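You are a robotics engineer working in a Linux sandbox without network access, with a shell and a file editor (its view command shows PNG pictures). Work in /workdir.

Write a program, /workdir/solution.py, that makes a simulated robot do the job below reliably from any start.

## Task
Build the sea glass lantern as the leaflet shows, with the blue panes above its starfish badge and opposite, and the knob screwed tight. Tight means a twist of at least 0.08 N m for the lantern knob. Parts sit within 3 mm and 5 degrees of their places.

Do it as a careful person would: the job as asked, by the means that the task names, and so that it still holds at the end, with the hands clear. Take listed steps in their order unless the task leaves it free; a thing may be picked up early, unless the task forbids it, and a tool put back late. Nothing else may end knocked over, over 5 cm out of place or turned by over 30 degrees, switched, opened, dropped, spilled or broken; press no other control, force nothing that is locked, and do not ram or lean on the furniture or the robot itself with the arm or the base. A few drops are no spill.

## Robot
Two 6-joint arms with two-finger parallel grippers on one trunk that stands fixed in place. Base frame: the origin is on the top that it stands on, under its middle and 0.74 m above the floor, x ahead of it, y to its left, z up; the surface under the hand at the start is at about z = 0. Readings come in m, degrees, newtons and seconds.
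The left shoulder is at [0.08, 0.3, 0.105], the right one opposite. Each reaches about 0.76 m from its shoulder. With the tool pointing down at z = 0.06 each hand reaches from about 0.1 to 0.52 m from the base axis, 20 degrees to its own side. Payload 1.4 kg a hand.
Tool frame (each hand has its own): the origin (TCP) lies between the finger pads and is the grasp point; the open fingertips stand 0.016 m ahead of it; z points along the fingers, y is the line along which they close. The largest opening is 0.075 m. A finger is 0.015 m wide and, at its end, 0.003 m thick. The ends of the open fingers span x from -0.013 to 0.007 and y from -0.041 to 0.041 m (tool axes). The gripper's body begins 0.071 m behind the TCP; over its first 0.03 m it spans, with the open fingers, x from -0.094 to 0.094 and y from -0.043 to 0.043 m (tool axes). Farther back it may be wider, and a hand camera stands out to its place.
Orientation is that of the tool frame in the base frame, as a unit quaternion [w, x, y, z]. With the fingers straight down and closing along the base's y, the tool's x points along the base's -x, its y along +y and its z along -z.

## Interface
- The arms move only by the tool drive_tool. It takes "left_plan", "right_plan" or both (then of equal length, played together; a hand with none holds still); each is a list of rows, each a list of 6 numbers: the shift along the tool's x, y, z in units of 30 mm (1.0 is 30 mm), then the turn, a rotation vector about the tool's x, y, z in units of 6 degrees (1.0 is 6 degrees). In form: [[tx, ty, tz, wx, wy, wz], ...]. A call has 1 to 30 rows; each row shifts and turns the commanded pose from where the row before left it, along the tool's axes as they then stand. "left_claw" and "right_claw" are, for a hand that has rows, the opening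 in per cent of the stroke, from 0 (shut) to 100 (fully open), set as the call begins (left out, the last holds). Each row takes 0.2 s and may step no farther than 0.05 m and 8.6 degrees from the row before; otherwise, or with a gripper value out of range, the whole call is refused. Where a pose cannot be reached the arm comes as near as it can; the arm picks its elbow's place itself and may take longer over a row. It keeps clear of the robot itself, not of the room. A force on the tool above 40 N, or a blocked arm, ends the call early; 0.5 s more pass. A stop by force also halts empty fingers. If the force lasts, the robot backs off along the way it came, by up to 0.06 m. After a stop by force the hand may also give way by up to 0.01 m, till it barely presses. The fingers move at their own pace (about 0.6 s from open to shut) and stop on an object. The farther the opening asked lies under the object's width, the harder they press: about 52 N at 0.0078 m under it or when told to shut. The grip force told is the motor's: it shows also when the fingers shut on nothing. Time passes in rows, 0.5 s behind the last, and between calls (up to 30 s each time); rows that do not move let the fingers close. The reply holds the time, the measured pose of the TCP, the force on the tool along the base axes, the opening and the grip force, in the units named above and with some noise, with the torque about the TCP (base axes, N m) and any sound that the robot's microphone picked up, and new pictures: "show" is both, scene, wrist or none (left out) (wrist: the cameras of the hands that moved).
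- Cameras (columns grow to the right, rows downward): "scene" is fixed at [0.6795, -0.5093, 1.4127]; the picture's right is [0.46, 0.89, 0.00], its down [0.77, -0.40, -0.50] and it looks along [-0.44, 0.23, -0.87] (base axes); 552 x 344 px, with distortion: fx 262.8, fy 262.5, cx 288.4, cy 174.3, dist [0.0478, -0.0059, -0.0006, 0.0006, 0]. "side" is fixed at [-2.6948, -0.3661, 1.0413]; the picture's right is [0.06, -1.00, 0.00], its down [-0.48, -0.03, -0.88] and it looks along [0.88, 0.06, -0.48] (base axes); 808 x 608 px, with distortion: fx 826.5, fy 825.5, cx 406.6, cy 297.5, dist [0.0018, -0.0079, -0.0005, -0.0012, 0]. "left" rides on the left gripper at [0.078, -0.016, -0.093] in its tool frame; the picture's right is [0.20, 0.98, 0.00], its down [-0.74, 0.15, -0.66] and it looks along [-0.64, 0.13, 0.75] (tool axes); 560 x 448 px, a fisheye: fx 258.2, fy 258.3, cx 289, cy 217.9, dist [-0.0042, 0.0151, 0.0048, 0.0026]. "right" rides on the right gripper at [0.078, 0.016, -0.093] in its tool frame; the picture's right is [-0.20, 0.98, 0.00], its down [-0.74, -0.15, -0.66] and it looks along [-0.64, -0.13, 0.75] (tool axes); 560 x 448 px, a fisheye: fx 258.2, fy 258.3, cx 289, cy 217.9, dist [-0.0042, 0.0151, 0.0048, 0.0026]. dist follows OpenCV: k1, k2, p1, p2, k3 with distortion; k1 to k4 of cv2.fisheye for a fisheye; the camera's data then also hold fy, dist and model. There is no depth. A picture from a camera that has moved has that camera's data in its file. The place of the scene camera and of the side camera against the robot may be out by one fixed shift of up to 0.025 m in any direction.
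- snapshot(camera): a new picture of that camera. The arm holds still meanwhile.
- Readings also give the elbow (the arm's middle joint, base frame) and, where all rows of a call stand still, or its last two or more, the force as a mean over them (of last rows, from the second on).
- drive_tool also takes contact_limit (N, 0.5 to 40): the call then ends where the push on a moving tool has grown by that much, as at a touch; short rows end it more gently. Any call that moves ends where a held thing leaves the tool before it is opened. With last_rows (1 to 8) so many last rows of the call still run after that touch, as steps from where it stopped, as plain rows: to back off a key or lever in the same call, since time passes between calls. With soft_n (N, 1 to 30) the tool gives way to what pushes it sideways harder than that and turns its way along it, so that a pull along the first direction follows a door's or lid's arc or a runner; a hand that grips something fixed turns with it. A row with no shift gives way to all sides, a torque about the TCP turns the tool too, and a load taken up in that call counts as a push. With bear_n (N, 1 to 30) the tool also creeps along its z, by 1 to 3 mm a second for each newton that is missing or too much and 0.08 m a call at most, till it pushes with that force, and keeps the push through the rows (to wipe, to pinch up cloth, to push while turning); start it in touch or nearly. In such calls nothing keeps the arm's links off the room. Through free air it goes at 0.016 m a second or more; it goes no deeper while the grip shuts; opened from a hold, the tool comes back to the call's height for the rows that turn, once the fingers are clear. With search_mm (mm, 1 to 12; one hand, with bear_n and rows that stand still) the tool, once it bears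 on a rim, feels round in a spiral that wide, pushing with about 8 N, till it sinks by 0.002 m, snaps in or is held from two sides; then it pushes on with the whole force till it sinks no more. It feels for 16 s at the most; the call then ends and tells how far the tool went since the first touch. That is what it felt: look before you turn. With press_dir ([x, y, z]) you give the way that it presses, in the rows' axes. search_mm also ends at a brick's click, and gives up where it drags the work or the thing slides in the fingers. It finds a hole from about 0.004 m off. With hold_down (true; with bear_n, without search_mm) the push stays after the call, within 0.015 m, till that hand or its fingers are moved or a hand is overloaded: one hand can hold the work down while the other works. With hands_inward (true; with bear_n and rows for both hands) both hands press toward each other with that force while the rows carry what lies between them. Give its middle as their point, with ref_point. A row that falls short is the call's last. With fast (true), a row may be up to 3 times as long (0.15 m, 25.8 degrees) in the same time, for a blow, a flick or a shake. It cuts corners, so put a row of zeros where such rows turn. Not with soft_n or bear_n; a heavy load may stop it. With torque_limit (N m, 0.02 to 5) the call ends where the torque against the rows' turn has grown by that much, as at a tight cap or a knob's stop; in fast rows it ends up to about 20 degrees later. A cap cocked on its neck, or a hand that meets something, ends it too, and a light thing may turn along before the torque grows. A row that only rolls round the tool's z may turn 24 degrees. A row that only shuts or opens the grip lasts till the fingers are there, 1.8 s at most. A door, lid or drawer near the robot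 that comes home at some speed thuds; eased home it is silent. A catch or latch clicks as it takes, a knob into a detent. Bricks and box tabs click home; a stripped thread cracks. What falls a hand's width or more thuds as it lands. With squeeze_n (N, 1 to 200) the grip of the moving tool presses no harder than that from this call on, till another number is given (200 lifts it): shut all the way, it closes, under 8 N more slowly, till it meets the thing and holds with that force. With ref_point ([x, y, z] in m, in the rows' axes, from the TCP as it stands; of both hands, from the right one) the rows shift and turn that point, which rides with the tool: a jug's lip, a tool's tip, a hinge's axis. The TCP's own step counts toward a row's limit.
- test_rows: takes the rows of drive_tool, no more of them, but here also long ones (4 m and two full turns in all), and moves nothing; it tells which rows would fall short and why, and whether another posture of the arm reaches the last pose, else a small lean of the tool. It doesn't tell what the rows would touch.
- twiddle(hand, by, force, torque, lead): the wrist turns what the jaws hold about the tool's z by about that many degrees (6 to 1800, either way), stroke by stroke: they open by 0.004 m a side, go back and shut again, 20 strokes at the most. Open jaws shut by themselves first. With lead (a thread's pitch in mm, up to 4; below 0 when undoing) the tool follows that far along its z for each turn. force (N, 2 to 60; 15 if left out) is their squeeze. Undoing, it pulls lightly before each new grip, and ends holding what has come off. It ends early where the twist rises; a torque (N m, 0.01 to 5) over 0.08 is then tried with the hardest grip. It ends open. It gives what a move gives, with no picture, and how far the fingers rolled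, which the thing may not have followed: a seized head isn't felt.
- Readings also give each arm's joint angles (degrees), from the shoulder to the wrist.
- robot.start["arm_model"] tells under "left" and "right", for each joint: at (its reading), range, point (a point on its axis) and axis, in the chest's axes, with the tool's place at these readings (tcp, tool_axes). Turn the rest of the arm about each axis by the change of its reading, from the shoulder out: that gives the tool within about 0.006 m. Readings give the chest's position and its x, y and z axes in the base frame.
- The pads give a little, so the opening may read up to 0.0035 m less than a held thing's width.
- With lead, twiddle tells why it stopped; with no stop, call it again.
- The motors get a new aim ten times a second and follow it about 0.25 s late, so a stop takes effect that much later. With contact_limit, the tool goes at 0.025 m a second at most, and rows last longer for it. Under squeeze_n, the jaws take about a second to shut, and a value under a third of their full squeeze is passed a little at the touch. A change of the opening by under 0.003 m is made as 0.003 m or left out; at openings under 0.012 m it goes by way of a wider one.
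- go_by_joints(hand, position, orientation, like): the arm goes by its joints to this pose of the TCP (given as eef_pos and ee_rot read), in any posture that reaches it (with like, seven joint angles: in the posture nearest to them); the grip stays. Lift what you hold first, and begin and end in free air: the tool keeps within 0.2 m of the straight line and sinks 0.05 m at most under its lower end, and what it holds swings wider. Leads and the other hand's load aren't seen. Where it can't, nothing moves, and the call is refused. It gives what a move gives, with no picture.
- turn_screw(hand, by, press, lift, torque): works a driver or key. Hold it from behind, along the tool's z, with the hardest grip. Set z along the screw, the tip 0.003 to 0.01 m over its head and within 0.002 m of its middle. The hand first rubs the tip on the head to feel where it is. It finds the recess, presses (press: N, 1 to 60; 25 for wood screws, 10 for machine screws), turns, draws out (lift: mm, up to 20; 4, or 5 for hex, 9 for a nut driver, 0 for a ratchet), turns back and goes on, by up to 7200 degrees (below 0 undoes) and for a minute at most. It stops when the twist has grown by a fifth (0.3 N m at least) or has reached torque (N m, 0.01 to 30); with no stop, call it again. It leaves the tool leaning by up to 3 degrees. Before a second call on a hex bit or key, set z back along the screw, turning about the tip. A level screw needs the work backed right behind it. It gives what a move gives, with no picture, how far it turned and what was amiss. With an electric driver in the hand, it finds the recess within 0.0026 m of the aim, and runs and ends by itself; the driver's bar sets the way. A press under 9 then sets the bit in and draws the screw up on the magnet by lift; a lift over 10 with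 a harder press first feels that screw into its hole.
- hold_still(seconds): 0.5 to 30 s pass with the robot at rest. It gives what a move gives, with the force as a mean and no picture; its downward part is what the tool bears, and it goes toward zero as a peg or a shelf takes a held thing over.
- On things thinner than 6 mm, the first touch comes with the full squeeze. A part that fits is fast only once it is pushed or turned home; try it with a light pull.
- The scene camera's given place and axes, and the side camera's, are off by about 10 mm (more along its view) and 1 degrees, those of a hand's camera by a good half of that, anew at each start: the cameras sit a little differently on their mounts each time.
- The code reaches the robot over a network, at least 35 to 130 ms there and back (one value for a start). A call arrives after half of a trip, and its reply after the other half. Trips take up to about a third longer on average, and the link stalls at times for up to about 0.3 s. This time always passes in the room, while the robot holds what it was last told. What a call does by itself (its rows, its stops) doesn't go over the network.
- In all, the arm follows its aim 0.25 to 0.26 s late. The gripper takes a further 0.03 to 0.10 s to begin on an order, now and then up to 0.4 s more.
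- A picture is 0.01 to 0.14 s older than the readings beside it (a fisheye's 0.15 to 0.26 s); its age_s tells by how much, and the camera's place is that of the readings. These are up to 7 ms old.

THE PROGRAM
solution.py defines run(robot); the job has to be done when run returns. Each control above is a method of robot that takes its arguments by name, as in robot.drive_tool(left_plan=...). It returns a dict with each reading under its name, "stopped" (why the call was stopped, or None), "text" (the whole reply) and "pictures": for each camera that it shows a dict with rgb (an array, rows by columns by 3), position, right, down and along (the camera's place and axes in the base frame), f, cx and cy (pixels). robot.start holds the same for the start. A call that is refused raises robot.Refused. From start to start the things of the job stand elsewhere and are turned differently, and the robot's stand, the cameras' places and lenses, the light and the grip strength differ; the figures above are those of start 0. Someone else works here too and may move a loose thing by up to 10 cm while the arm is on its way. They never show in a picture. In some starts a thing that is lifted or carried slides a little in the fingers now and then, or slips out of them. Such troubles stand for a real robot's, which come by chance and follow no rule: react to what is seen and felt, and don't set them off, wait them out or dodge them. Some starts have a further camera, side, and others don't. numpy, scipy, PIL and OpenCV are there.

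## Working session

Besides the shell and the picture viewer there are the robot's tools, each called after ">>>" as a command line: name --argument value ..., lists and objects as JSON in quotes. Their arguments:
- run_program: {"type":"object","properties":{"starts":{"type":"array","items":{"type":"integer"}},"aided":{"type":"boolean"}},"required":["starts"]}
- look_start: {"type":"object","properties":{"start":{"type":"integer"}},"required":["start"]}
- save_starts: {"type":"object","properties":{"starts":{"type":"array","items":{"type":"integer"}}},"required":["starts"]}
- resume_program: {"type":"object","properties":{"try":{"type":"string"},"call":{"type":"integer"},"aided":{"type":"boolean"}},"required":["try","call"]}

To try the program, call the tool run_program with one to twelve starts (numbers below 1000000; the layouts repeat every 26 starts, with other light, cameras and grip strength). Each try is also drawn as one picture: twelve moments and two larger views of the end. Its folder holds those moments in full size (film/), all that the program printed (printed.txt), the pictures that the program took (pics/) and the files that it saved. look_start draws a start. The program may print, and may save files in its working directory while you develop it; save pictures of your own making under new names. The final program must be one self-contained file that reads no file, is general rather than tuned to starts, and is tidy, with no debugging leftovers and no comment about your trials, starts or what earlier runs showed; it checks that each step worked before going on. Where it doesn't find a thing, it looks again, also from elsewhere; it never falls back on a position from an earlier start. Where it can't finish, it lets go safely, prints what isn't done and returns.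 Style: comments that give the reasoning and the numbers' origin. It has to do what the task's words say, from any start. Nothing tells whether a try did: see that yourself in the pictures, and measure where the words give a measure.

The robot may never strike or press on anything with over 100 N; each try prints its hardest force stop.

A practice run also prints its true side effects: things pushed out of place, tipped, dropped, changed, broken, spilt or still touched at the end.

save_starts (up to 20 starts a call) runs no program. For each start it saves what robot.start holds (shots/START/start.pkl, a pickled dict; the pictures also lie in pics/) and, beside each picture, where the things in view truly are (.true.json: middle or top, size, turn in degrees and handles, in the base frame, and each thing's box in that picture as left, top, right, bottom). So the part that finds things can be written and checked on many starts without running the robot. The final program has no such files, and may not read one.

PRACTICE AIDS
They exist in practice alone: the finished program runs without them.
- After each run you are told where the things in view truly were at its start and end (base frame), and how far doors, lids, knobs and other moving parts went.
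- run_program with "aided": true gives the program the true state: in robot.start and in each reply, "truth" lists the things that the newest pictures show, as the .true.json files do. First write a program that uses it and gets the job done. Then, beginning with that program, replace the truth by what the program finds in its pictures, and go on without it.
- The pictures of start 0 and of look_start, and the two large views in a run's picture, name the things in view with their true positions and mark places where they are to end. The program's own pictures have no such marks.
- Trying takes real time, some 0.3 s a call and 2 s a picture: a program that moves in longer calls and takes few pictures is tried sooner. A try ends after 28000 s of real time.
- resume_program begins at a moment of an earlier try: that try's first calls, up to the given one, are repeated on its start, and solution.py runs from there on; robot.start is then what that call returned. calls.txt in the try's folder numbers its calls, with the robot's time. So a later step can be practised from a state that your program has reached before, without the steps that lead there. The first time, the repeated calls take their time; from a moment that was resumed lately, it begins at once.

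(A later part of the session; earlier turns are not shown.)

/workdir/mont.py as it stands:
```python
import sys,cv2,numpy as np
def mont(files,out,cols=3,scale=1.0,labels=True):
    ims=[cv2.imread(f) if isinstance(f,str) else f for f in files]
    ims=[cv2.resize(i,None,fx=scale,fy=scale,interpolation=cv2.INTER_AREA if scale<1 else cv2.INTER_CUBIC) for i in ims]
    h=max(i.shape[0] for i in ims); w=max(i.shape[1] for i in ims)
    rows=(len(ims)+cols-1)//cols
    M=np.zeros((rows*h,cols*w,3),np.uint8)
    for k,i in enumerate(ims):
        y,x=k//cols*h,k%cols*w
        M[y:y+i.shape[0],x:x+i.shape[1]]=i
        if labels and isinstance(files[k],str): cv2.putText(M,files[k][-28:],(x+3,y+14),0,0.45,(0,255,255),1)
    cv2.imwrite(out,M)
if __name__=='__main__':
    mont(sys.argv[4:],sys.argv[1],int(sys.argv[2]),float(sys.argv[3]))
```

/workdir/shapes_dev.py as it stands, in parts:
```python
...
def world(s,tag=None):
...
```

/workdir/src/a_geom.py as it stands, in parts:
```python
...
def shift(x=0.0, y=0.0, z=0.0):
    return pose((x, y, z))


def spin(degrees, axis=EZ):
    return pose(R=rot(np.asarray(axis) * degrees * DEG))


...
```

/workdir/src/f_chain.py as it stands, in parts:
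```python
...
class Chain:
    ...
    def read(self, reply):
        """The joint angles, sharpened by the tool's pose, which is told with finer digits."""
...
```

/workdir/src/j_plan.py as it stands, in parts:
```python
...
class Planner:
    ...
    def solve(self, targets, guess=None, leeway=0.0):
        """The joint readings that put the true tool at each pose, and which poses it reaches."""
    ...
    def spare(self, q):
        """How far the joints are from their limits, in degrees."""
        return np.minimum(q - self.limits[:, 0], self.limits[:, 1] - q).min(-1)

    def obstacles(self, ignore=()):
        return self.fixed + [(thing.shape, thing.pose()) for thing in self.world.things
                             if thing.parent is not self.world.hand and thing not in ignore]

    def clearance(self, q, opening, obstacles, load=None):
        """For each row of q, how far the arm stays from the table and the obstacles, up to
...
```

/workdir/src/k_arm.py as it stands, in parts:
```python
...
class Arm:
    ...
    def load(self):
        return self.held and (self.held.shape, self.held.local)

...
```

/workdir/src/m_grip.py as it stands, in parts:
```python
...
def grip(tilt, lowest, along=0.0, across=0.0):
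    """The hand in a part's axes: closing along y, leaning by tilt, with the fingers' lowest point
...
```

View /workdir/runs/014_start1/film.png

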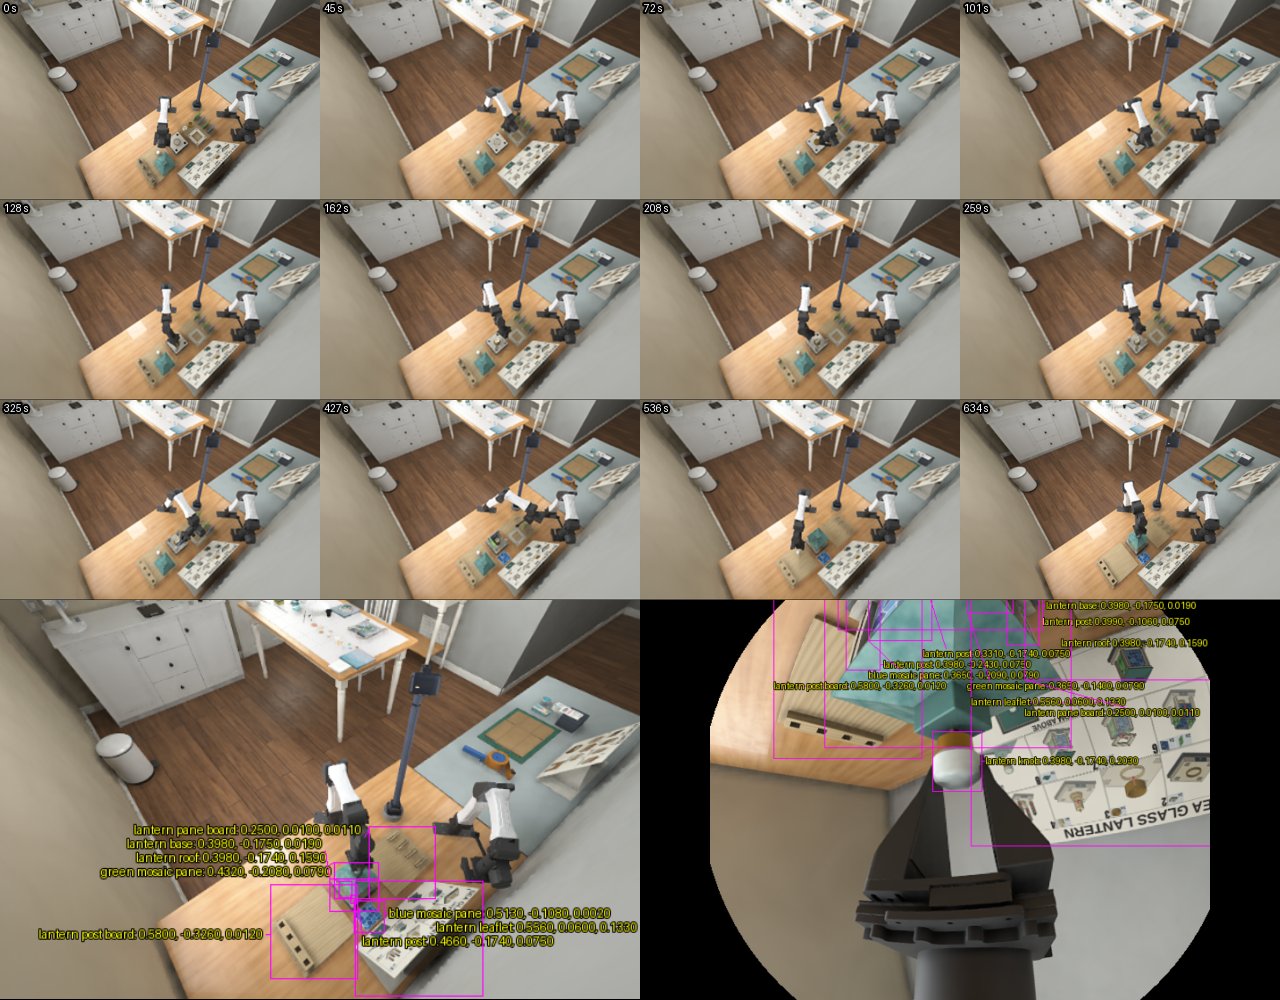

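```bash
cd /workdir; python mont.py v/a.png 2 0.7 runs/014_start1/L054.jpg runs/014_start1/L055.jpg runs/014_start1/L056.jpg runs/014_start1/L057.jpg; for s in 1 2; do echo S$s; grep -E "^(ST|TRIAL|choose|in hand|grip miss)" runs/014_start$s/log.txt | sed 's/sd.*//' | awk '/^choose/{print; next} /^(ST (arrive|down|seen|left)|TRIAL|in hand)/{printf "%s |", $0; if ($2=="left") print ""}' | tr -s ' ' | cut -c1-420; done
```

```text
S1
choose candle holder cost 1.9 tilt -10 let go 0.0 pickable 6
in hand [ 1.04 -0.1 1.13 -0.12 -0.42 0.13] opening 0.0483 |ST arrive [ 3.2 -0.1 25.8 0.3 -0.3 0.2] |TRIAL (0, 0) |ST down [-0.1 -0.1 -0.1 -0.2 -0.1 0.1] |ST seen [-0.4 0.1 0.1 -0.1 0. 0.1] |ST left [-0.4 0.3 0.2 0. 0.2 0.2] |
choose candle cost 0.6 tilt 0 let go 0.0 pickable 10
in hand [ 1.02 -0.44 -0.23 -0.12 -0.91 -0.16] opening 0.037 |ST arrive [-1.4 -0.2 38.6 0.2 0.2 0.1] |TRIAL (0, 0) |ST down [0.1 0.4 0.7 0.1 0.1 0.3] |ST seen [0.4 0.7 0.6 0.1 0.1 0.4] |ST left [ 0. 1.1 -0.5 0.3 0.1 0.4] |
choose post cost 7.9 tilt 64 let go 0.0 pickable 12
in hand [-0.35 -0.73 -0.86 -0.58 -0.22 -0.22] opening 0.0172 |ST arrive [-0.4 0.1 37.3 0.2 0.1 -0.1] |TRIAL (0, 0) |ST down [0.6 1.9 0.4 0.5 0.1 0.2] |ST seen [ 0.4 0. 1. 0.4 0. -0. ] |ST left [-0.2 0.2 0.9 0.1 0.2 -0. ] |
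choose post cost 8.8 tilt 54 let go 0.0 pickable 6
in hand [ 3.09 -0.82 2.46 -0.43 -1.34 -0.21] opening 0.0172 |ST arrive [-1.8 -3. 38. -0.2 -0.3 -0.5] |TRIAL (0, 0) |ST down [ 1.3 -1.2 0.8 -0.2 -0.4 0. ] |ST seen [ 2.2 -0.1 1.5 -0.3 -0.6 0.2] |ST left [ 2.4 0.2 1.2 0. -0.7 0.5] |
choose post cost 5.6 tilt 40 let go 0.0 pickable 65
in hand [-0.6 -0.31 -1.1 -0.37 0.21 -0.24] opening 0.0172 |ST arrive [-3.4 -0.9 36.7 0.3 0.6 -0.6] |TRIAL (0, 0) |TRIAL (0, 0) |TRIAL (1, 0) |ST down [-0.6 -0.1 -0. 0.1 -0.1 -0.1] |ST seen [-0. -0. 0.9 -0. -0.2 0. ] |ST left [ 1.4 -0.1 1.3 0. -0.2 0.2] |
choose post cost 5.2 tilt 32 let go 0.0 pickable 96
in hand [-4.14 -0.16 -1.85 -0.23 0.76 -0.69] opening 0.0172 |ST arrive [-1.5 -1.9 38.3 -0.2 -0.2 -0.4] |TRIAL (0, 0) |ST down [-1.2 0.1 0.5 -0. 0.1 0.1] |ST seen [-0.8 0.4 1.3 -0.1 0. 0.2] |ST left [-1.3 0.2 1.3 0. 0.5 0.3] |
choose blue pane cost 8.7 tilt 60 let go 0.02 pickable 92
in hand [ 3.04 -0.75 1.02 -0.15 -1.33 0.43] opening 0.0034 |ST arrive [ -4.2 1.8 106. 0.5 0.6 0.1] |TRIAL (0, 0) |TRIAL (0, 0) |ST down [29.1 5.3 46.9 2.7 -8. -2.3] |ST seen [35.2 2.6 48.1 3.5 -8.5 -3.7] |ST left [-0. -0. 0. 0. -0. -0.] |
choose blue pane cost 3.1 tilt 50 let go 0.0 pickable 85
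in hand [ 2.95 -0.5 -0.12 -0.21 -1.24 0.45] opening 0.0034 |ST arrive [ -1.8 1. 112.2 -0.1 0.8 0.2] |TRIAL (0, 0) |ST down [ 2.1 0.7 0.3 0.2 -0.3 0.2] |ST seen [ 3. 0.2 1. 0.3 -0.4 -0.1] |ST left [ 3.3 0.8 1.1 0.1 -0.4 -0. ] |
choose green pane cost 1.3 tilt 30 let go 0.0 pickable 95
in hand [-0.26 -0.58 -0.27 0.37 0.45 0.14] opening 0.0034 |ST arrive [ 1. -1.2 112.7 0. -0.2 -0.1] |TRIAL (0, 0) |ST down [ 2.2 0.3 4.9 -0.2 -0.6 0.2] |ST seen [ 1.7 -0.2 6.6 -0.3 -0.6 0.1] |ST left [ 3. -0.6 1.9 -0.8 -0.6 -0.2] |
choose green pane cost 1.1 tilt 25 let go 0.0 pickable 91
in hand [ 0.06 -0.56 1.01 0.37 0.29 0.5 ] opening 0.0034 |ST arrive [ -1. 2.3 113.7 0.2 0.2 0.2] |TRIAL (0, 0) |ST down [ 2.5 0.2 -0.8 -0. -0.1 0. ] |ST seen [ 1.6 -0.7 -1.1 0. -0. -0.3] |ST left [ 2.1 -0.7 -1.4 -0. -0.1 -0.1] |
choose top frame cost 1.9 tilt -20 let go 0.0 pickable 29
in hand [-0.96 -0.41 -1.13 -0.49 0.31 0.35] opening 0.0229 |ST arrive [ 1.5 0.6 31.5 -0.1 -0.3 0. ] |TRIAL (0, 0) |ST down [-0.2 -0.9 1. -0.1 0.3 0.1] |ST seen [-1.2 -0.3 1.3 -0.1 0.3 -0. ] |ST left [-0.6 -0.2 1.3 -0.1 -0. -0.1] |
choose roof cost 1.9 tilt 25 let go 0.0 pickable 7
in hand [-2.33 0.49 -1.89 0.27 0.18 0.32] opening 0.0357 |ST arrive [-1.7 1.3 28.4 0.1 0.6 -0.3] |TRIAL (0, 0) |ST down [ 0.9 -0.6 2. -0.2 -0.1 0.1] |ST seen [ 1.1 0.1 2.7 -0.2 -0.2 0.3] |ST left [-0.3 0.6 2.6 -0.2 -0.6 -0.2] |
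choose knob cost 0.0 tilt 35 let go 0.0 pickable 7
in hand [-3.72 0. -0.42 1.08 1.5 0.2 ] opening 0.0267 |ST arrive [ 0. -0. 27.9 0.2 0. -0.1] |TRIAL (0, 0) |TRIAL (0, 0) |TRIAL (1, 0) |TRIAL (-1, 0) |TRIAL (0, 1) |TRIAL (0, -1) |TRIAL (1, 1) |TRIAL (-1, -1) |TRIAL (1, -1) |TRIAL (-1, 1) |
S2
choose candle holder cost 1.8 tilt -10 let go 0.0 pickable 6
in hand [-0.29 -0.11 1.42 -0.32 -0.27 -0.03] opening 0.049 |ST arrive [ 2.4 -0.4 25.7 0.2 -0.6 0.2] |TRIAL (0, 0) |ST down [ 0.2 -0.4 0.3 -0.4 -0.1 -0.4] |ST seen [-0.3 -0. 0.1 -0.3 0.1 -0.4] |ST left [-0.3 0. -0.1 0. 0.1 -0.6] |
choose candle cost 0.5 tilt 0 let go 0.0 pickable 10
in hand [-1.02 -0.5 -0.67 -0.51 0.25 0.17] opening 0.037 |ST arrive [-0.7 2. 38.9 -0.1 0.1 0.2] |TRIAL (0, 0) |ST down [ 0.2 -1.1 0.3 -0.2 -0.1 -0.1] |ST seen [-0.4 -0.5 0.4 -0.1 0. -0. ] |ST left [-1.3 -0.2 -0.2 0.2 0.2 0. ] |
choose post cost 8.7 tilt 68 let go 0.0 pickable 7
in hand [-2.38 -0.26 -2.04 -0.07 0.43 0.02] opening 0.017 |ST arrive [-0.5 -2.7 36.3 -0.6 -0.4 0.1] |TRIAL (0, 0) |TRIAL (0, 0) |ST down [-0.4 -1.2 1.6 -0.1 -0.1 -0.3] |ST seen [ 0.3 -0. 1.9 -0.2 -0.1 0. ] |ST left [-1.2 0.4 0.7 -0.1 0.2 0. ] |
choose post cost 8.8 tilt 56 let go 0.0 pickable 4
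in hand [ 2.33 0.24 -0.82 0.07 -1.37 0.1 ] opening 0.0173 |ST arrive [-0.5 -3.1 41.2 -0.3 -0.2 -0.5] |TRIAL (0, 0) |ST down [ 1.7 -1.1 1.2 -0.2 -0.2 -0.3] |ST seen [ 2.2 -0.3 1.5 -0.2 -0.3 -0.1] |ST left [ 0.4 -0.1 1.1 0.1 0.4 -0.3] |
choose post cost 5.7 tilt 42 let go 0.0 pickable 63
in hand [ 1.79 -0.92 -1.87 -0.73 -1.12 0.37] opening 0.0173 |ST arrive [-1.7 -3. 37.5 -0.2 -0.1 -0.2] |TRIAL (0, 0) |ST down [ 2.3 0.1 1.2 -0.1 -0.4 0. ] |ST seen [ 2.2 -0.3 1.4 -0.1 -0.3 -0.2] |ST left [ 2.2 -0.2 1.1 -0.1 0. -0.4] |
choose post cost 5.2 tilt 32 let go 0.0 pickable 95
in hand [ 0.95 0.35 0.11 0.25 -1.01 0.3 ] opening 0.0173 |ST arrive [-0.3 -1.9 38.1 -0.3 0.1 -0.2] |TRIAL (0, 0) |ST down [ 1. 0.3 0.8 0.1 -0.3 -0.1] |ST seen [ 1.4 0.1 1.4 0.1 -0.4 -0.1] |ST left [ 0.7 -0.1 0.7 0.2 0.3 -0.4] |
choose blue pane cost 9.2 tilt 60 let go 0.02 pickable 94
in hand [-0. -0.67 0.43 -0.28 -0.26 0.25] opening 0.0035 |ST arrive [ -3.7 0.1 111.9 0.1 0.8 -0.1] |TRIAL (0, 0) |TRIAL (0, 0) |ST down [26.4 1.9 45.2 1.7 -7.8 -1.9] |ST seen [30.2 1.4 48.8 1.9 -8.4 -2.2] |ST left [ 0. 0. 0. 0. 0. -0.] |
choose blue pane cost 4.9 tilt 60 let go 0.01 pickable 18
in hand [-0.96 0.27 1.74 -0.08 0.22 0.18] opening 0.0035 |ST arrive [ -4.1 0.5 111.1 -0.2 1.1 0.3] |TRIAL (0, 0) |ST down [-2.4 0.7 7.3 0.3 0.6 0.2] |ST seen [-1.3 -0.2 7.5 0.2 0.5 0.1] |ST left [-0. -0. 0. 0. 0. 0.] |
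choose green pane cost 1.3 tilt 30 let go 0.0 pickable 94
in hand [ 1.27 0.05 0.63 0.25 -0.29 0.19] opening 0.0035 |ST arrive [ 2.4 -2.3 114.2 -0.2 0. -0.1] |TRIAL (0, 0) |ST down [ 1.2 -0.1 0.5 -0.2 -0.2 0. ] |ST seen [ 1.4 0.2 0.2 -0.2 -0.1 0.1] |ST left [ 1.1 0.3 -0.5 -0.1 -0.1 0.2] |
choose green pane cost 1.1 tilt 25 let go 0.0 pickable 84
in hand [-1.27 -0.41 -1.92 -0.11 0.15 0.15] opening 0.0035 |ST arrive [ -0.3 0.3 112.5 0. 0.2 0.7] |TRIAL (0, 0) |ST down [-0.4 0.4 5.4 -0.2 -0.6 -0. ] |ST seen [ 0.1 0.5 6.4 -0.3 -0.7 0.1] |ST left [ 1.6 0.4 3.1 -0.3 -0.9 0.3] |
choose top frame cost 1.9 tilt -20 let go 0.0 pickable 24
in hand [-0.5 0.15 0.03 0.47 0.11 -0.27] opening 0.023 |ST arrive [ 1.8 0.8 29.2 0.4 -0.2 0.4] |TRIAL (0, 0) |ST down [-0.1 0.4 1. -0.1 0.1 0.1] |ST seen [-0.5 0.4 1.2 -0.1 0.1 0.1] |ST left [-0.3 0.3 1.1 0.1 0. 0.2] |
choose roof cost 1.8 tilt 25 let go 0.0 pickable 5
in hand [-0.74 0.13 0.99 -0. 0.09 0.18] opening 0.0357 |ST arrive [-1. 1.1 28.4 0.1 0.1 -0.2] |TRIAL (0, 0) |ST down [ 0.1 0.3 2.2 -0.2 -0.6 0. ] |ST seen [ 0.3 -0.2 2.6 -0.2 -0.6 -0.1] |ST left [ 0.5 -0.3 2.6 -0.1 -0.7 -0.2] |
choose knob cost 0.0 tilt 35 let go 0.0 pickable 7
in hand [-3.66 0.38 3.32 0.38 0.99 0.07] opening 0.0269 |ST arrive [-4. -1.1 29.4 0.2 0. -0.1] |TRIAL (0, 0) |TRIAL (0, 0) |TRIAL (1, 0) |TRIAL (-1, 0) |TRIAL (0, 1) |TRIAL (0, -1) |TRIAL (1, 1) |TRIAL (-1, -1) |TRIAL (1, -1) |TRIAL (-1, 1) |
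```

View /workdir/v/a.png

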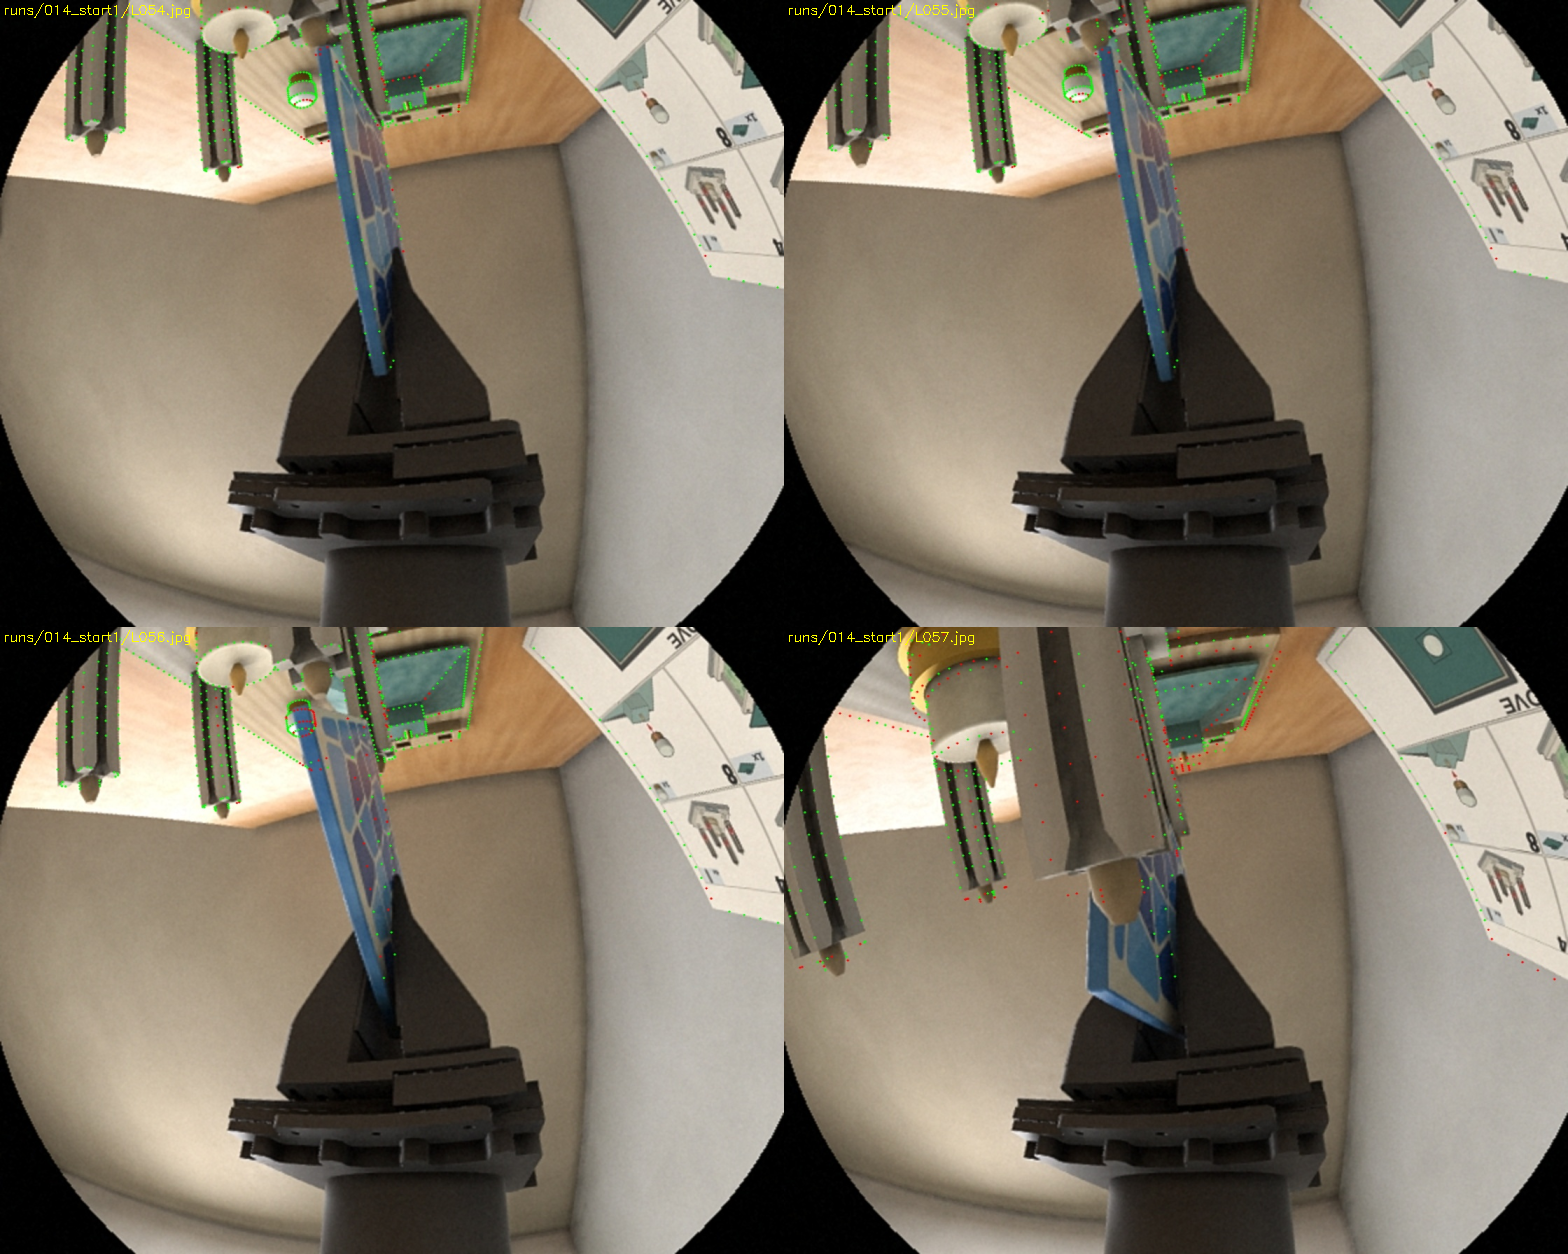

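```bash
cd /workdir; awk '/===== knob/{f=1} f' runs/014_start1/log.txt | cut -c1-150 | sed 's/sd.*//' | head -48; ls runs/014_start1/L*.jpg | tail -1; grep CHECK runs/014_start?/log.txt | tr '\n' ' '
```

```text
===== knob
choose knob cost 0.0 tilt 35 let go 0.0 pickable 7
aside 0.008
  #217 t536 rows 16 right_c=70.7 F [-0.  0.  1.] w 54.6/0 dq [-0.2  0.1 -0.7  0.7 -0.6 -0.6] 
   L94  base 0.99 leafl 0.95(1.7) board 0.89 post 0.87 post 0.88 knob 0.76
aside 0.0074539003
  #218 t538 rows 6  F [-3. -0.  1.] w 54.6/0 dq [-0.2 -0.  -0.4  0.5 -0.6 -0.5] 
   L95  base 0.93(1.7) leafl 0.65(1.1) board 0.79(1.6) post 1.00 post 0.86 knob 0.57
  #219 t540 rows 4  F [-0. -1.  3.] w 54.6/0 dq [-0.2 -0.3 -0.   0.  -0.4 -0.3] 
grip miss [-2.73  0.02 -0.56  0.06 -0.61  0.26]
  #220 t543 rows 6 right_c=0 squeeze=20 F [-2. -0.  0.] w 26.7/16 dq [-0.2  0.1 -0.4  0.1 -0.4 -0.3] 
  #221 t545 rows 7  F [ 0. -0. -3.] w 26.7/16 dq [-0.1  0.4 -0.1 -0.5 -0.4 -0.6] 
   L96  base 0.87 leafl 0.45(1.1) board 0.62 post 0.95 knob 0.74(1.7)
in hand [-3.72  0.   -0.42  1.08  1.5   0.2 ] opening 0.0267
  #222 t550 rows 19  F [-0. -1. -0.] w 26.7/16 dq [-0.3 -0.2  0.1 -0.7  0.4 -0.8] 
   L97  leafl 0.89 roof 0.81 board 1.00 post 1.00(1.4) post 0.91(1.2) knob 0.73
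ST arrive [ 0.  -0.  27.9  0.2  0.  -0.1] 
TRIAL (0, 0)
  #223 t552 rows 7  F [3. 1. 2.] w 26.7/16 dq [-0.3  0.3 -0.4  0.8  0.3 -0.4] 
   L98  base 0.74 leafl 1.00(1.2) roof 0.83 board 0.84 board 1.00 post 0.79 post 0.87 knob 0.68
ST hover [-0.2  0.2 13.4  0.1  0.4 -0.1] 
  #224 t554 rows 5  F [-3. -1. -3.] w 26.7/16 dq [-0.4  0.2 -0.3 -0.2 -0.1 -0.3] 
ST nudge 11 [ 0.3 -0.7 10.1  0.   0.8 -0.2] 
  #225 t555 rows 4  F [3. 1. 2.] w 26.7/16 dq [-0.2  0.3 -0.2 -0.1  0.1 -0.1] 
ST nudge 11 [-0.6  1.1 11.3  0.   0.6  0. ] 
  #226 t556 rows 4  F [-1. -0. -2.] w 26.7/16 dq [-0.2 -0.1  0.1 -0.1 -0.1 -0.2] 
ST nudge 11 [-0.3 -0.6 11.   0.1  0.7 -0.2] 
  #227 t558 rows 4  F [-0. -1. -1.] w 26.7/16 dq [-0.2 -0.1  0.2 -0.1  0.  -0.2] 
ST nudge 11 [-0.5  0.4 11.   0.   0.7 -0.1] 
  #228 t560 rows 6  F [-2. -1.  1.] w 26.5/16 dq [-0.3 -0.3 -0.1 -0.2 -0.1 -0.3] 
ST nudge 7 [ 0.5 -0.6  8.8 -0.   1.  -0.2] 
  #229 t561 rows 6  F [-3. -1. 11.] w 26.5/16 dq [-0.2 -0.6 -0.5 -0.7  0.1 -0.2] 
ST nudge 3 [ 3.4  0.8  7.9 -0.   0.7 -0. ] 
TRIAL (0, 0)
  #230 t563 rows 7  F [ 3.  1. -0.] w 26.5/17 dq [-0.2  0.3  0.1 -0.3 -0.  -0.1] 
   L99  base 0.72 leafl 0.97 roof 0.79(1.6) board 0.72 board 0.97 post 0.76 post 0.86 knob 0.70
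ST hover [-0.9  0.7 10.9  0.2  0.8 -0.1] 
  #231 t565 rows 4  F [-2. -0. -4.] w 26.5/16 dq [-0.2 -0.   0.3 -0.1 -0.  -0.2] 
ST nudge 11 [-0.5 -0.  10.8  0.2  0.9 -0.2] 
  #232 t566 rows 5  F [-1.  0. -0.] w 26.5/16 dq [-0.2 -0.2  0.1 -0.1 -0.  -0.2] 
ST nudge 7 [-0.2 -0.3  8.1  0.1  1.3 -0.2] 
  #233 t568 rows 6  F [-2. -1.  4.] w 26.5/16 dq [-0.2 -0.5 -0.1 -0.4 -0.1 -0.2] 
ST nudge 3 [ 1.1  0.7  7.   0.2  1.4 -0.1] 
TRIAL (1, 0)
  #234 t570 rows 6  F [ 1.  0. -3.] w 26.5/16 dq [-0.4  0.4  0.   0.6 -0.8  0.3] 
   L100  base 0.65 leafl 0.97 roof 0.36 board 0.69 board 0.98 post 0.76 post 0.87 knob 0.68
ST hover [ 0.3 -0.2 11.7  0.1  0.7  0.1] 
  #235 t572 rows 4  F [-2. -1. -4.] w 26.5/16 dq [-0.2 -0.2  0.4 -0.1 -0.1 -0.2] 
runs/014_start1/L107.jpg
runs/014_start1/log.txt:CHECKPOINT 1 call 24 runs/014_start1/log.txt:CHECKPOINT 2 call 40 runs/014_start1/log.txt:CHECKPOINT 3 call 56 runs/014_start1/log.txt:CHECKPOINT 4 call 71 runs/014_start1/log.txt:CHECKPOINT 5 call 98 runs/014_start1/log.txt:CHECKPOINT 6 call 112 runs/014_start1/log.txt:CHECKPOINT 7 call 136 runs/014_start1/log.txt:CHECKPOINT 8 call 154 runs/014_start1/log.txt:CHECKPOINT 9 call 171 runs/014_start1/log.txt:CHECKPOINT 10 call 185 runs/014_start1/log.txt:CHECKPOINT 11 call 200 runs/014_start1/log.txt:CHECKPOINT 12 call 216 runs/014_start2/log.txt:CHECKPOINT 1 call 23 runs/014_start2/log.txt:CHECKPOINT 2 call 37 runs/014_start2/log.txt:CHECKPOINT 3 call 59 runs/014_start2/log.txt:CHECKPOINT 4 call 75 runs/014_start2/log.txt:CHECKPOINT 5 call 88 runs/014_start2/log.txt:CHECKPOINT 6 call 101 runs/014_start2/log.txt:CHECKPOINT 7 call 122 runs/014_start2/log.txt:CHECKPOINT 8 call 137 runs/014_start2/log.txt:CHECKPOINT 9 call 152 runs/014_start2/log.txt:CHECKPOINT 10 call 168 runs/014_start2/log.txt:CHECKPOINT 11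 call 182 runs/014_start2/log.txt:CHECKPOINT 12 call 197 
```

```bash
cd /workdir; cat > crop.py <<'E'
"""crop.py out.png cols x0 y0 x1 y1 scale files... (pkl = raw picture of a look at 1x; jpg = overlay at 2x)"""
import sys,cv2,pickle,numpy as np
out,cols=sys.argv[1],int(sys.argv[2]); x0,y0,x1,y1=map(int,sys.argv[3:7]); s=float(sys.argv[7]); ims=[]
for f in sys.argv[8:]:
    if f.endswith("pkl"): im=pickle.load(open(f,"rb"))["data"]["rgb"][y0:y1,x0:x1,2::-1]
    elif f.endswith("jpg"): im=cv2.imread(f)[2*y0:2*y1,2*x0:2*x1]
    else: im=cv2.imread(f)[y0:y1,x0:x1]
    im=cv2.resize(np.ascontiguousarray(im),(int((x1-x0)*s),int((y1-y0)*s)),interpolation=cv2.INTER_CUBIC)
    cv2.putText(im,f[-18:],(4,14),0,0.45,(0,255,255)); ims.append(im)
while len(ims)%cols: ims.append(ims[0]*0)
cv2.imwrite(out,np.vstack([np.hstack(ims[i:i+cols]) for i in range(0,len(ims),cols)]))
E
python crop.py v/a.png 3 190 70 310 230 4 runs/014_start1/L097.pkl runs/014_start1/L098.pkl runs/014_start1/L098.jpg runs/014_start1/L094.pkl runs/014_start1/L095.jpg runs/014_start1/L096.jpg
```

```text
(no output)
```

View /workdir/v/a.png

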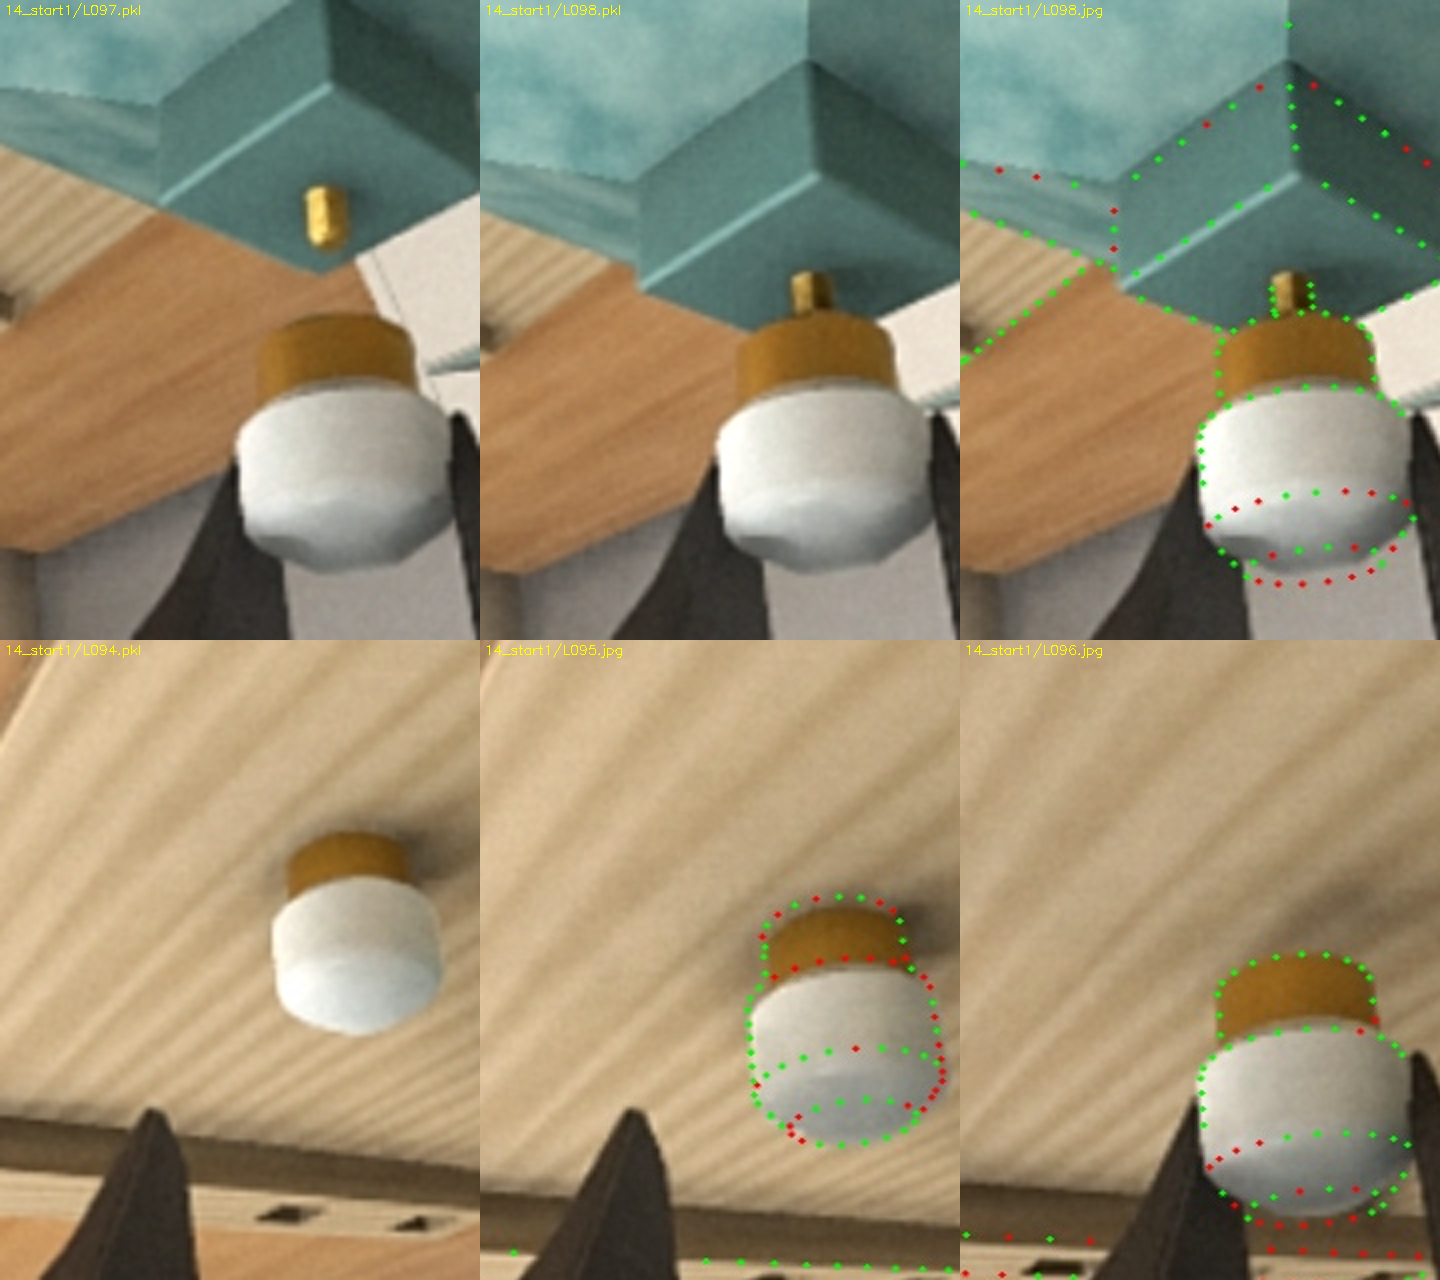

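```bash
cd /workdir; cat dev.py | head -40; python - <<'E'
import json,glob
d=json.load(open(glob.glob('/workdir/shots/1/pics/*scene.true.json')[0]))
for t in (d if isinstance(d,list) else d.get('things',d)):
    print({k:v for k,v in t.items() if k in('name','size','middle')})
E
```

```text
import pickle,glob,os,json,sys,time
for f in sorted(glob.glob('/workdir/src/[a-y]_*.py')): exec(compile(open(f).read(),f,'exec'))
from mont import mont
np.set_printoptions(precision=3,suppress=True,linewidth=190)
def load(run):
    log=pickle.load(open(f'{run}/log.pkl','rb'))
    files={c:sorted(glob.glob(f'{run}/pics/*_{c}.png'))[1:] for c in('left','right')}
    out=[];k={'left':0,'right':0}
    for l in log:
        for c,p in l['pics'].items():
            if c in k:
                f=files[c][k[c]];k[c]+=1
                out.append(dict(file=f,hand=c,meta={**p,'rgb':cv2.imread(f)[...,::-1]},l=l))
    return out
def start(s): return pickle.load(open(f'/workdir/shots/{s}/start.pkl','rb'))
def truth(s):
    th={}
    for k in (s%26,s%26+26):
      for f in glob.glob(f'/workdir/shots/{k}/pics/*.true.json'):
        for t in json.load(open(f))['things']: th[(t['name'],tuple(t['centre']))]=t
    th=list(th.values());names={t['name'] for t in th};dy=-0.07*(s%26 in(4,22))
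    def add(n,c,y=-45): 
        if n not in names: th.append(dict(name=n,centre=c,yaw=y,tilt=0))
    add('lantern base',[0.398,-0.175+dy,0.019]);add('brass candle holder',[0.209,-0.063+dy,0.019])
    for n,k,x in(('lantern post board','lantern post',.096),('lantern pane board','mosaic pane',-.0745)):
        P=[t for t in th if t['name'].endswith(k)];c=np.mean([t['centre'] for t in P],0);y=P[0]['yaw']
        add(n,list(c-x*np.array([np.cos(y*DEG),np.sin(y*DEG),0])),y)
    return th
def draw(pic,outs,scale=2):
    im=cv2.resize(pic.rgb[...,::-1].astype('u1'),None,fx=scale,fy=scale,interpolation=cv2.INTER_CUBIC)
    for o in outs:
        ms=getattr(o,'misses',None);o=getattr(o,'outline',o)
        if not hasattr(o,'pixels'): continue
        for k,p in enumerate(o.pixels):
            col=(0,0,255) if ms is None or not abs(ms[k])<1 else (0,255,0)
            cv2.circle(im,tuple(((p+0.5)*scale*16-8).astype(int)),16,col,-1,cv2.LINE_AA,4)
    return im
def debug(*a): print(*a)
def debug_call(*a): pass
def debug_look(*a): pass
{'name': 'lantern post', 'size': [0.018, 0.018, 0.122]}
{'name': 'lantern post', 'size': [0.018, 0.018, 0.122]}
{'name': 'lantern post', 'size': [0.018, 0.018, 0.122]}
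{'name': 'lantern post', 'size': [0.018, 0.018, 0.122]}
{'name': 'blue mosaic pane', 'size': [0.085, 0.004, 0.094]}
{'name': 'green mosaic pane', 'size': [0.085, 0.004, 0.094]}
{'name': 'green mosaic pane', 'size': [0.085, 0.004, 0.094]}
{'name': 'blue mosaic pane', 'size': [0.085, 0.004, 0.094]}
{'name': 'brass candle holder', 'size': [0.05, 0.05, 0.022]}
{'name': 'battery candle', 'size': [0.038, 0.038, 0.058]}
{'name': 'lantern top frame', 'size': [0.12, 0.12, 0.01]}
{'name': 'lantern roof', 'size': [0.128, 0.128, 0.061]}
{'name': 'lantern knob', 'size': [0.028, 0.028, 0.031]}
{'name': 'lantern base', 'size': [0.15, 0.15, 0.038]}
{'name': 'lantern post board', 'size': [0.26, 0.24, 0.024]}
{'name': 'lantern pane board', 'size': [0.26, 0.24, 0.022]}
```

```bash
cd /workdir; cat >> dev.py <<'E'
def debug_trail(*a): pass
def debug_save(*a): pass
class _Robot:
    class Refused(Exception): pass
def ck(path):
    class U(pickle.Unpickler):
        def persistent_load(self, k): return _Robot() if k == "robot" else globals()[k]
    return U(open(path, "rb")).load()[0]
E
cat > t10.py <<'E'
exec(open('/workdir/dev.py').read())
j=ck('runs/014_start1/ck_12.pkl'); pl=j.planner
print(j.world.chain.limits.T, j.world.chain.points[0])
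for dy in (0,-0.07):
  T=shift(0.398,-0.175+dy,0.187)
  for tilt in (10,15,20,25,30,35,40,50,60,70):
    az=np.arange(-120,181,5)
    H=np.array([T@spin(a)@grip(tilt,9) for a in az])
    q,ok=pl.solve(H); ok&=pl.spare(q)>1
    room=pl.clearance(q,0.04,pl.obstacles([j.kit.knob]))
    g=az[ok]
    if len(g): print(dy,tilt,g.min(),g.max(),len(g),'room',room[ok].min().round(3),q[ok][0].round(),q[ok][-1].round())
E
python t10.py
```

```text
[[-148.  -88.    2.  -88.    2. -118.]
 [ 173.  118.  175.   88.  178.  118.]] [ 0.06  -0.3    0.064]
0 20 -15 55 15 room 0.012 [21. 17. 64. 84. 99. 36.] [ 18.  17.  64.  83.  75. -34.]
0 25 -30 70 21 room 0.012 [ 24.  16.  66.  84. 107.  53.] [ 15.  16.  66.  83.  67. -50.]
0 30 -35 75 23 room 0.012 [ 26.  14.  69.  83. 113.  59.] [ 13.  14.  69.  82.  61. -57.]
0 35 -40 80 25 room 0.012 [ 29.  14.  70.  83. 120.  66.] [ 10.  13.  71.  82.  54. -64.]
0 40 -40 85 26 room 0.012 [ 31.  12.  74.  80. 125.  68.] [  8.  14.  71.  84.  48. -72.]
0 50 -45 85 27 room 0.012 [ 36.  13.  77.  82. 136.  78.] [  3.  12.  78.  80.  38. -75.]
0 60 -45 85 27 room 0.012 [ 40.  12.  82.  79. 147.  82.] [ -1.  11.  84.  77.  27. -79.]
0 70 -45 85 27 room 0.004 [ 43.  13.  87.  79. 157.  89.] [ -4.  11.  89.  76.  17. -85.]
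-0.07 20 -30 50 17 room 0.015 [ 10.  13.  69.  83. 100.  40.] [  7.  13.  69.  84.  74. -40.]
-0.07 25 -40 60 21 room 0.015 [ 13.  11.  72.  82. 107.  52.] [  4.  11.  71.  83.  67. -52.]
-0.07 30 -50 65 24 room 0.015 [ 16.  11.  72.  84. 114.  64.] [  2.  10.  74.  82.  61. -59.]
-0.07 35 -50 70 25 room 0.015 [ 18.   9.  76.  82. 120.  66.] [ -1.  10.  75.  82.  54. -66.]
-0.07 40 -55 70 26 room 0.015 [ 21.  10.  76.  84. 126.  74.] [ -4.   8.  79.  80.  49. -67.]
-0.07 50 -55 75 27 room 0.015 [ 26.   8.  82.  81. 136.  78.] [ -9.   9.  81.  82.  37. -78.]
-0.07 60 -55 75 27 room 0.015 [ 30.   8.  87.  79. 147.  83.] [-13.   9.  86.  81.  27. -83.]
-0.07 70 -55 75 27 room -0.005 [ 34.   9.  92.  79. 157.  90.] [-17.  10.  90.  82.  17. -91.]
```

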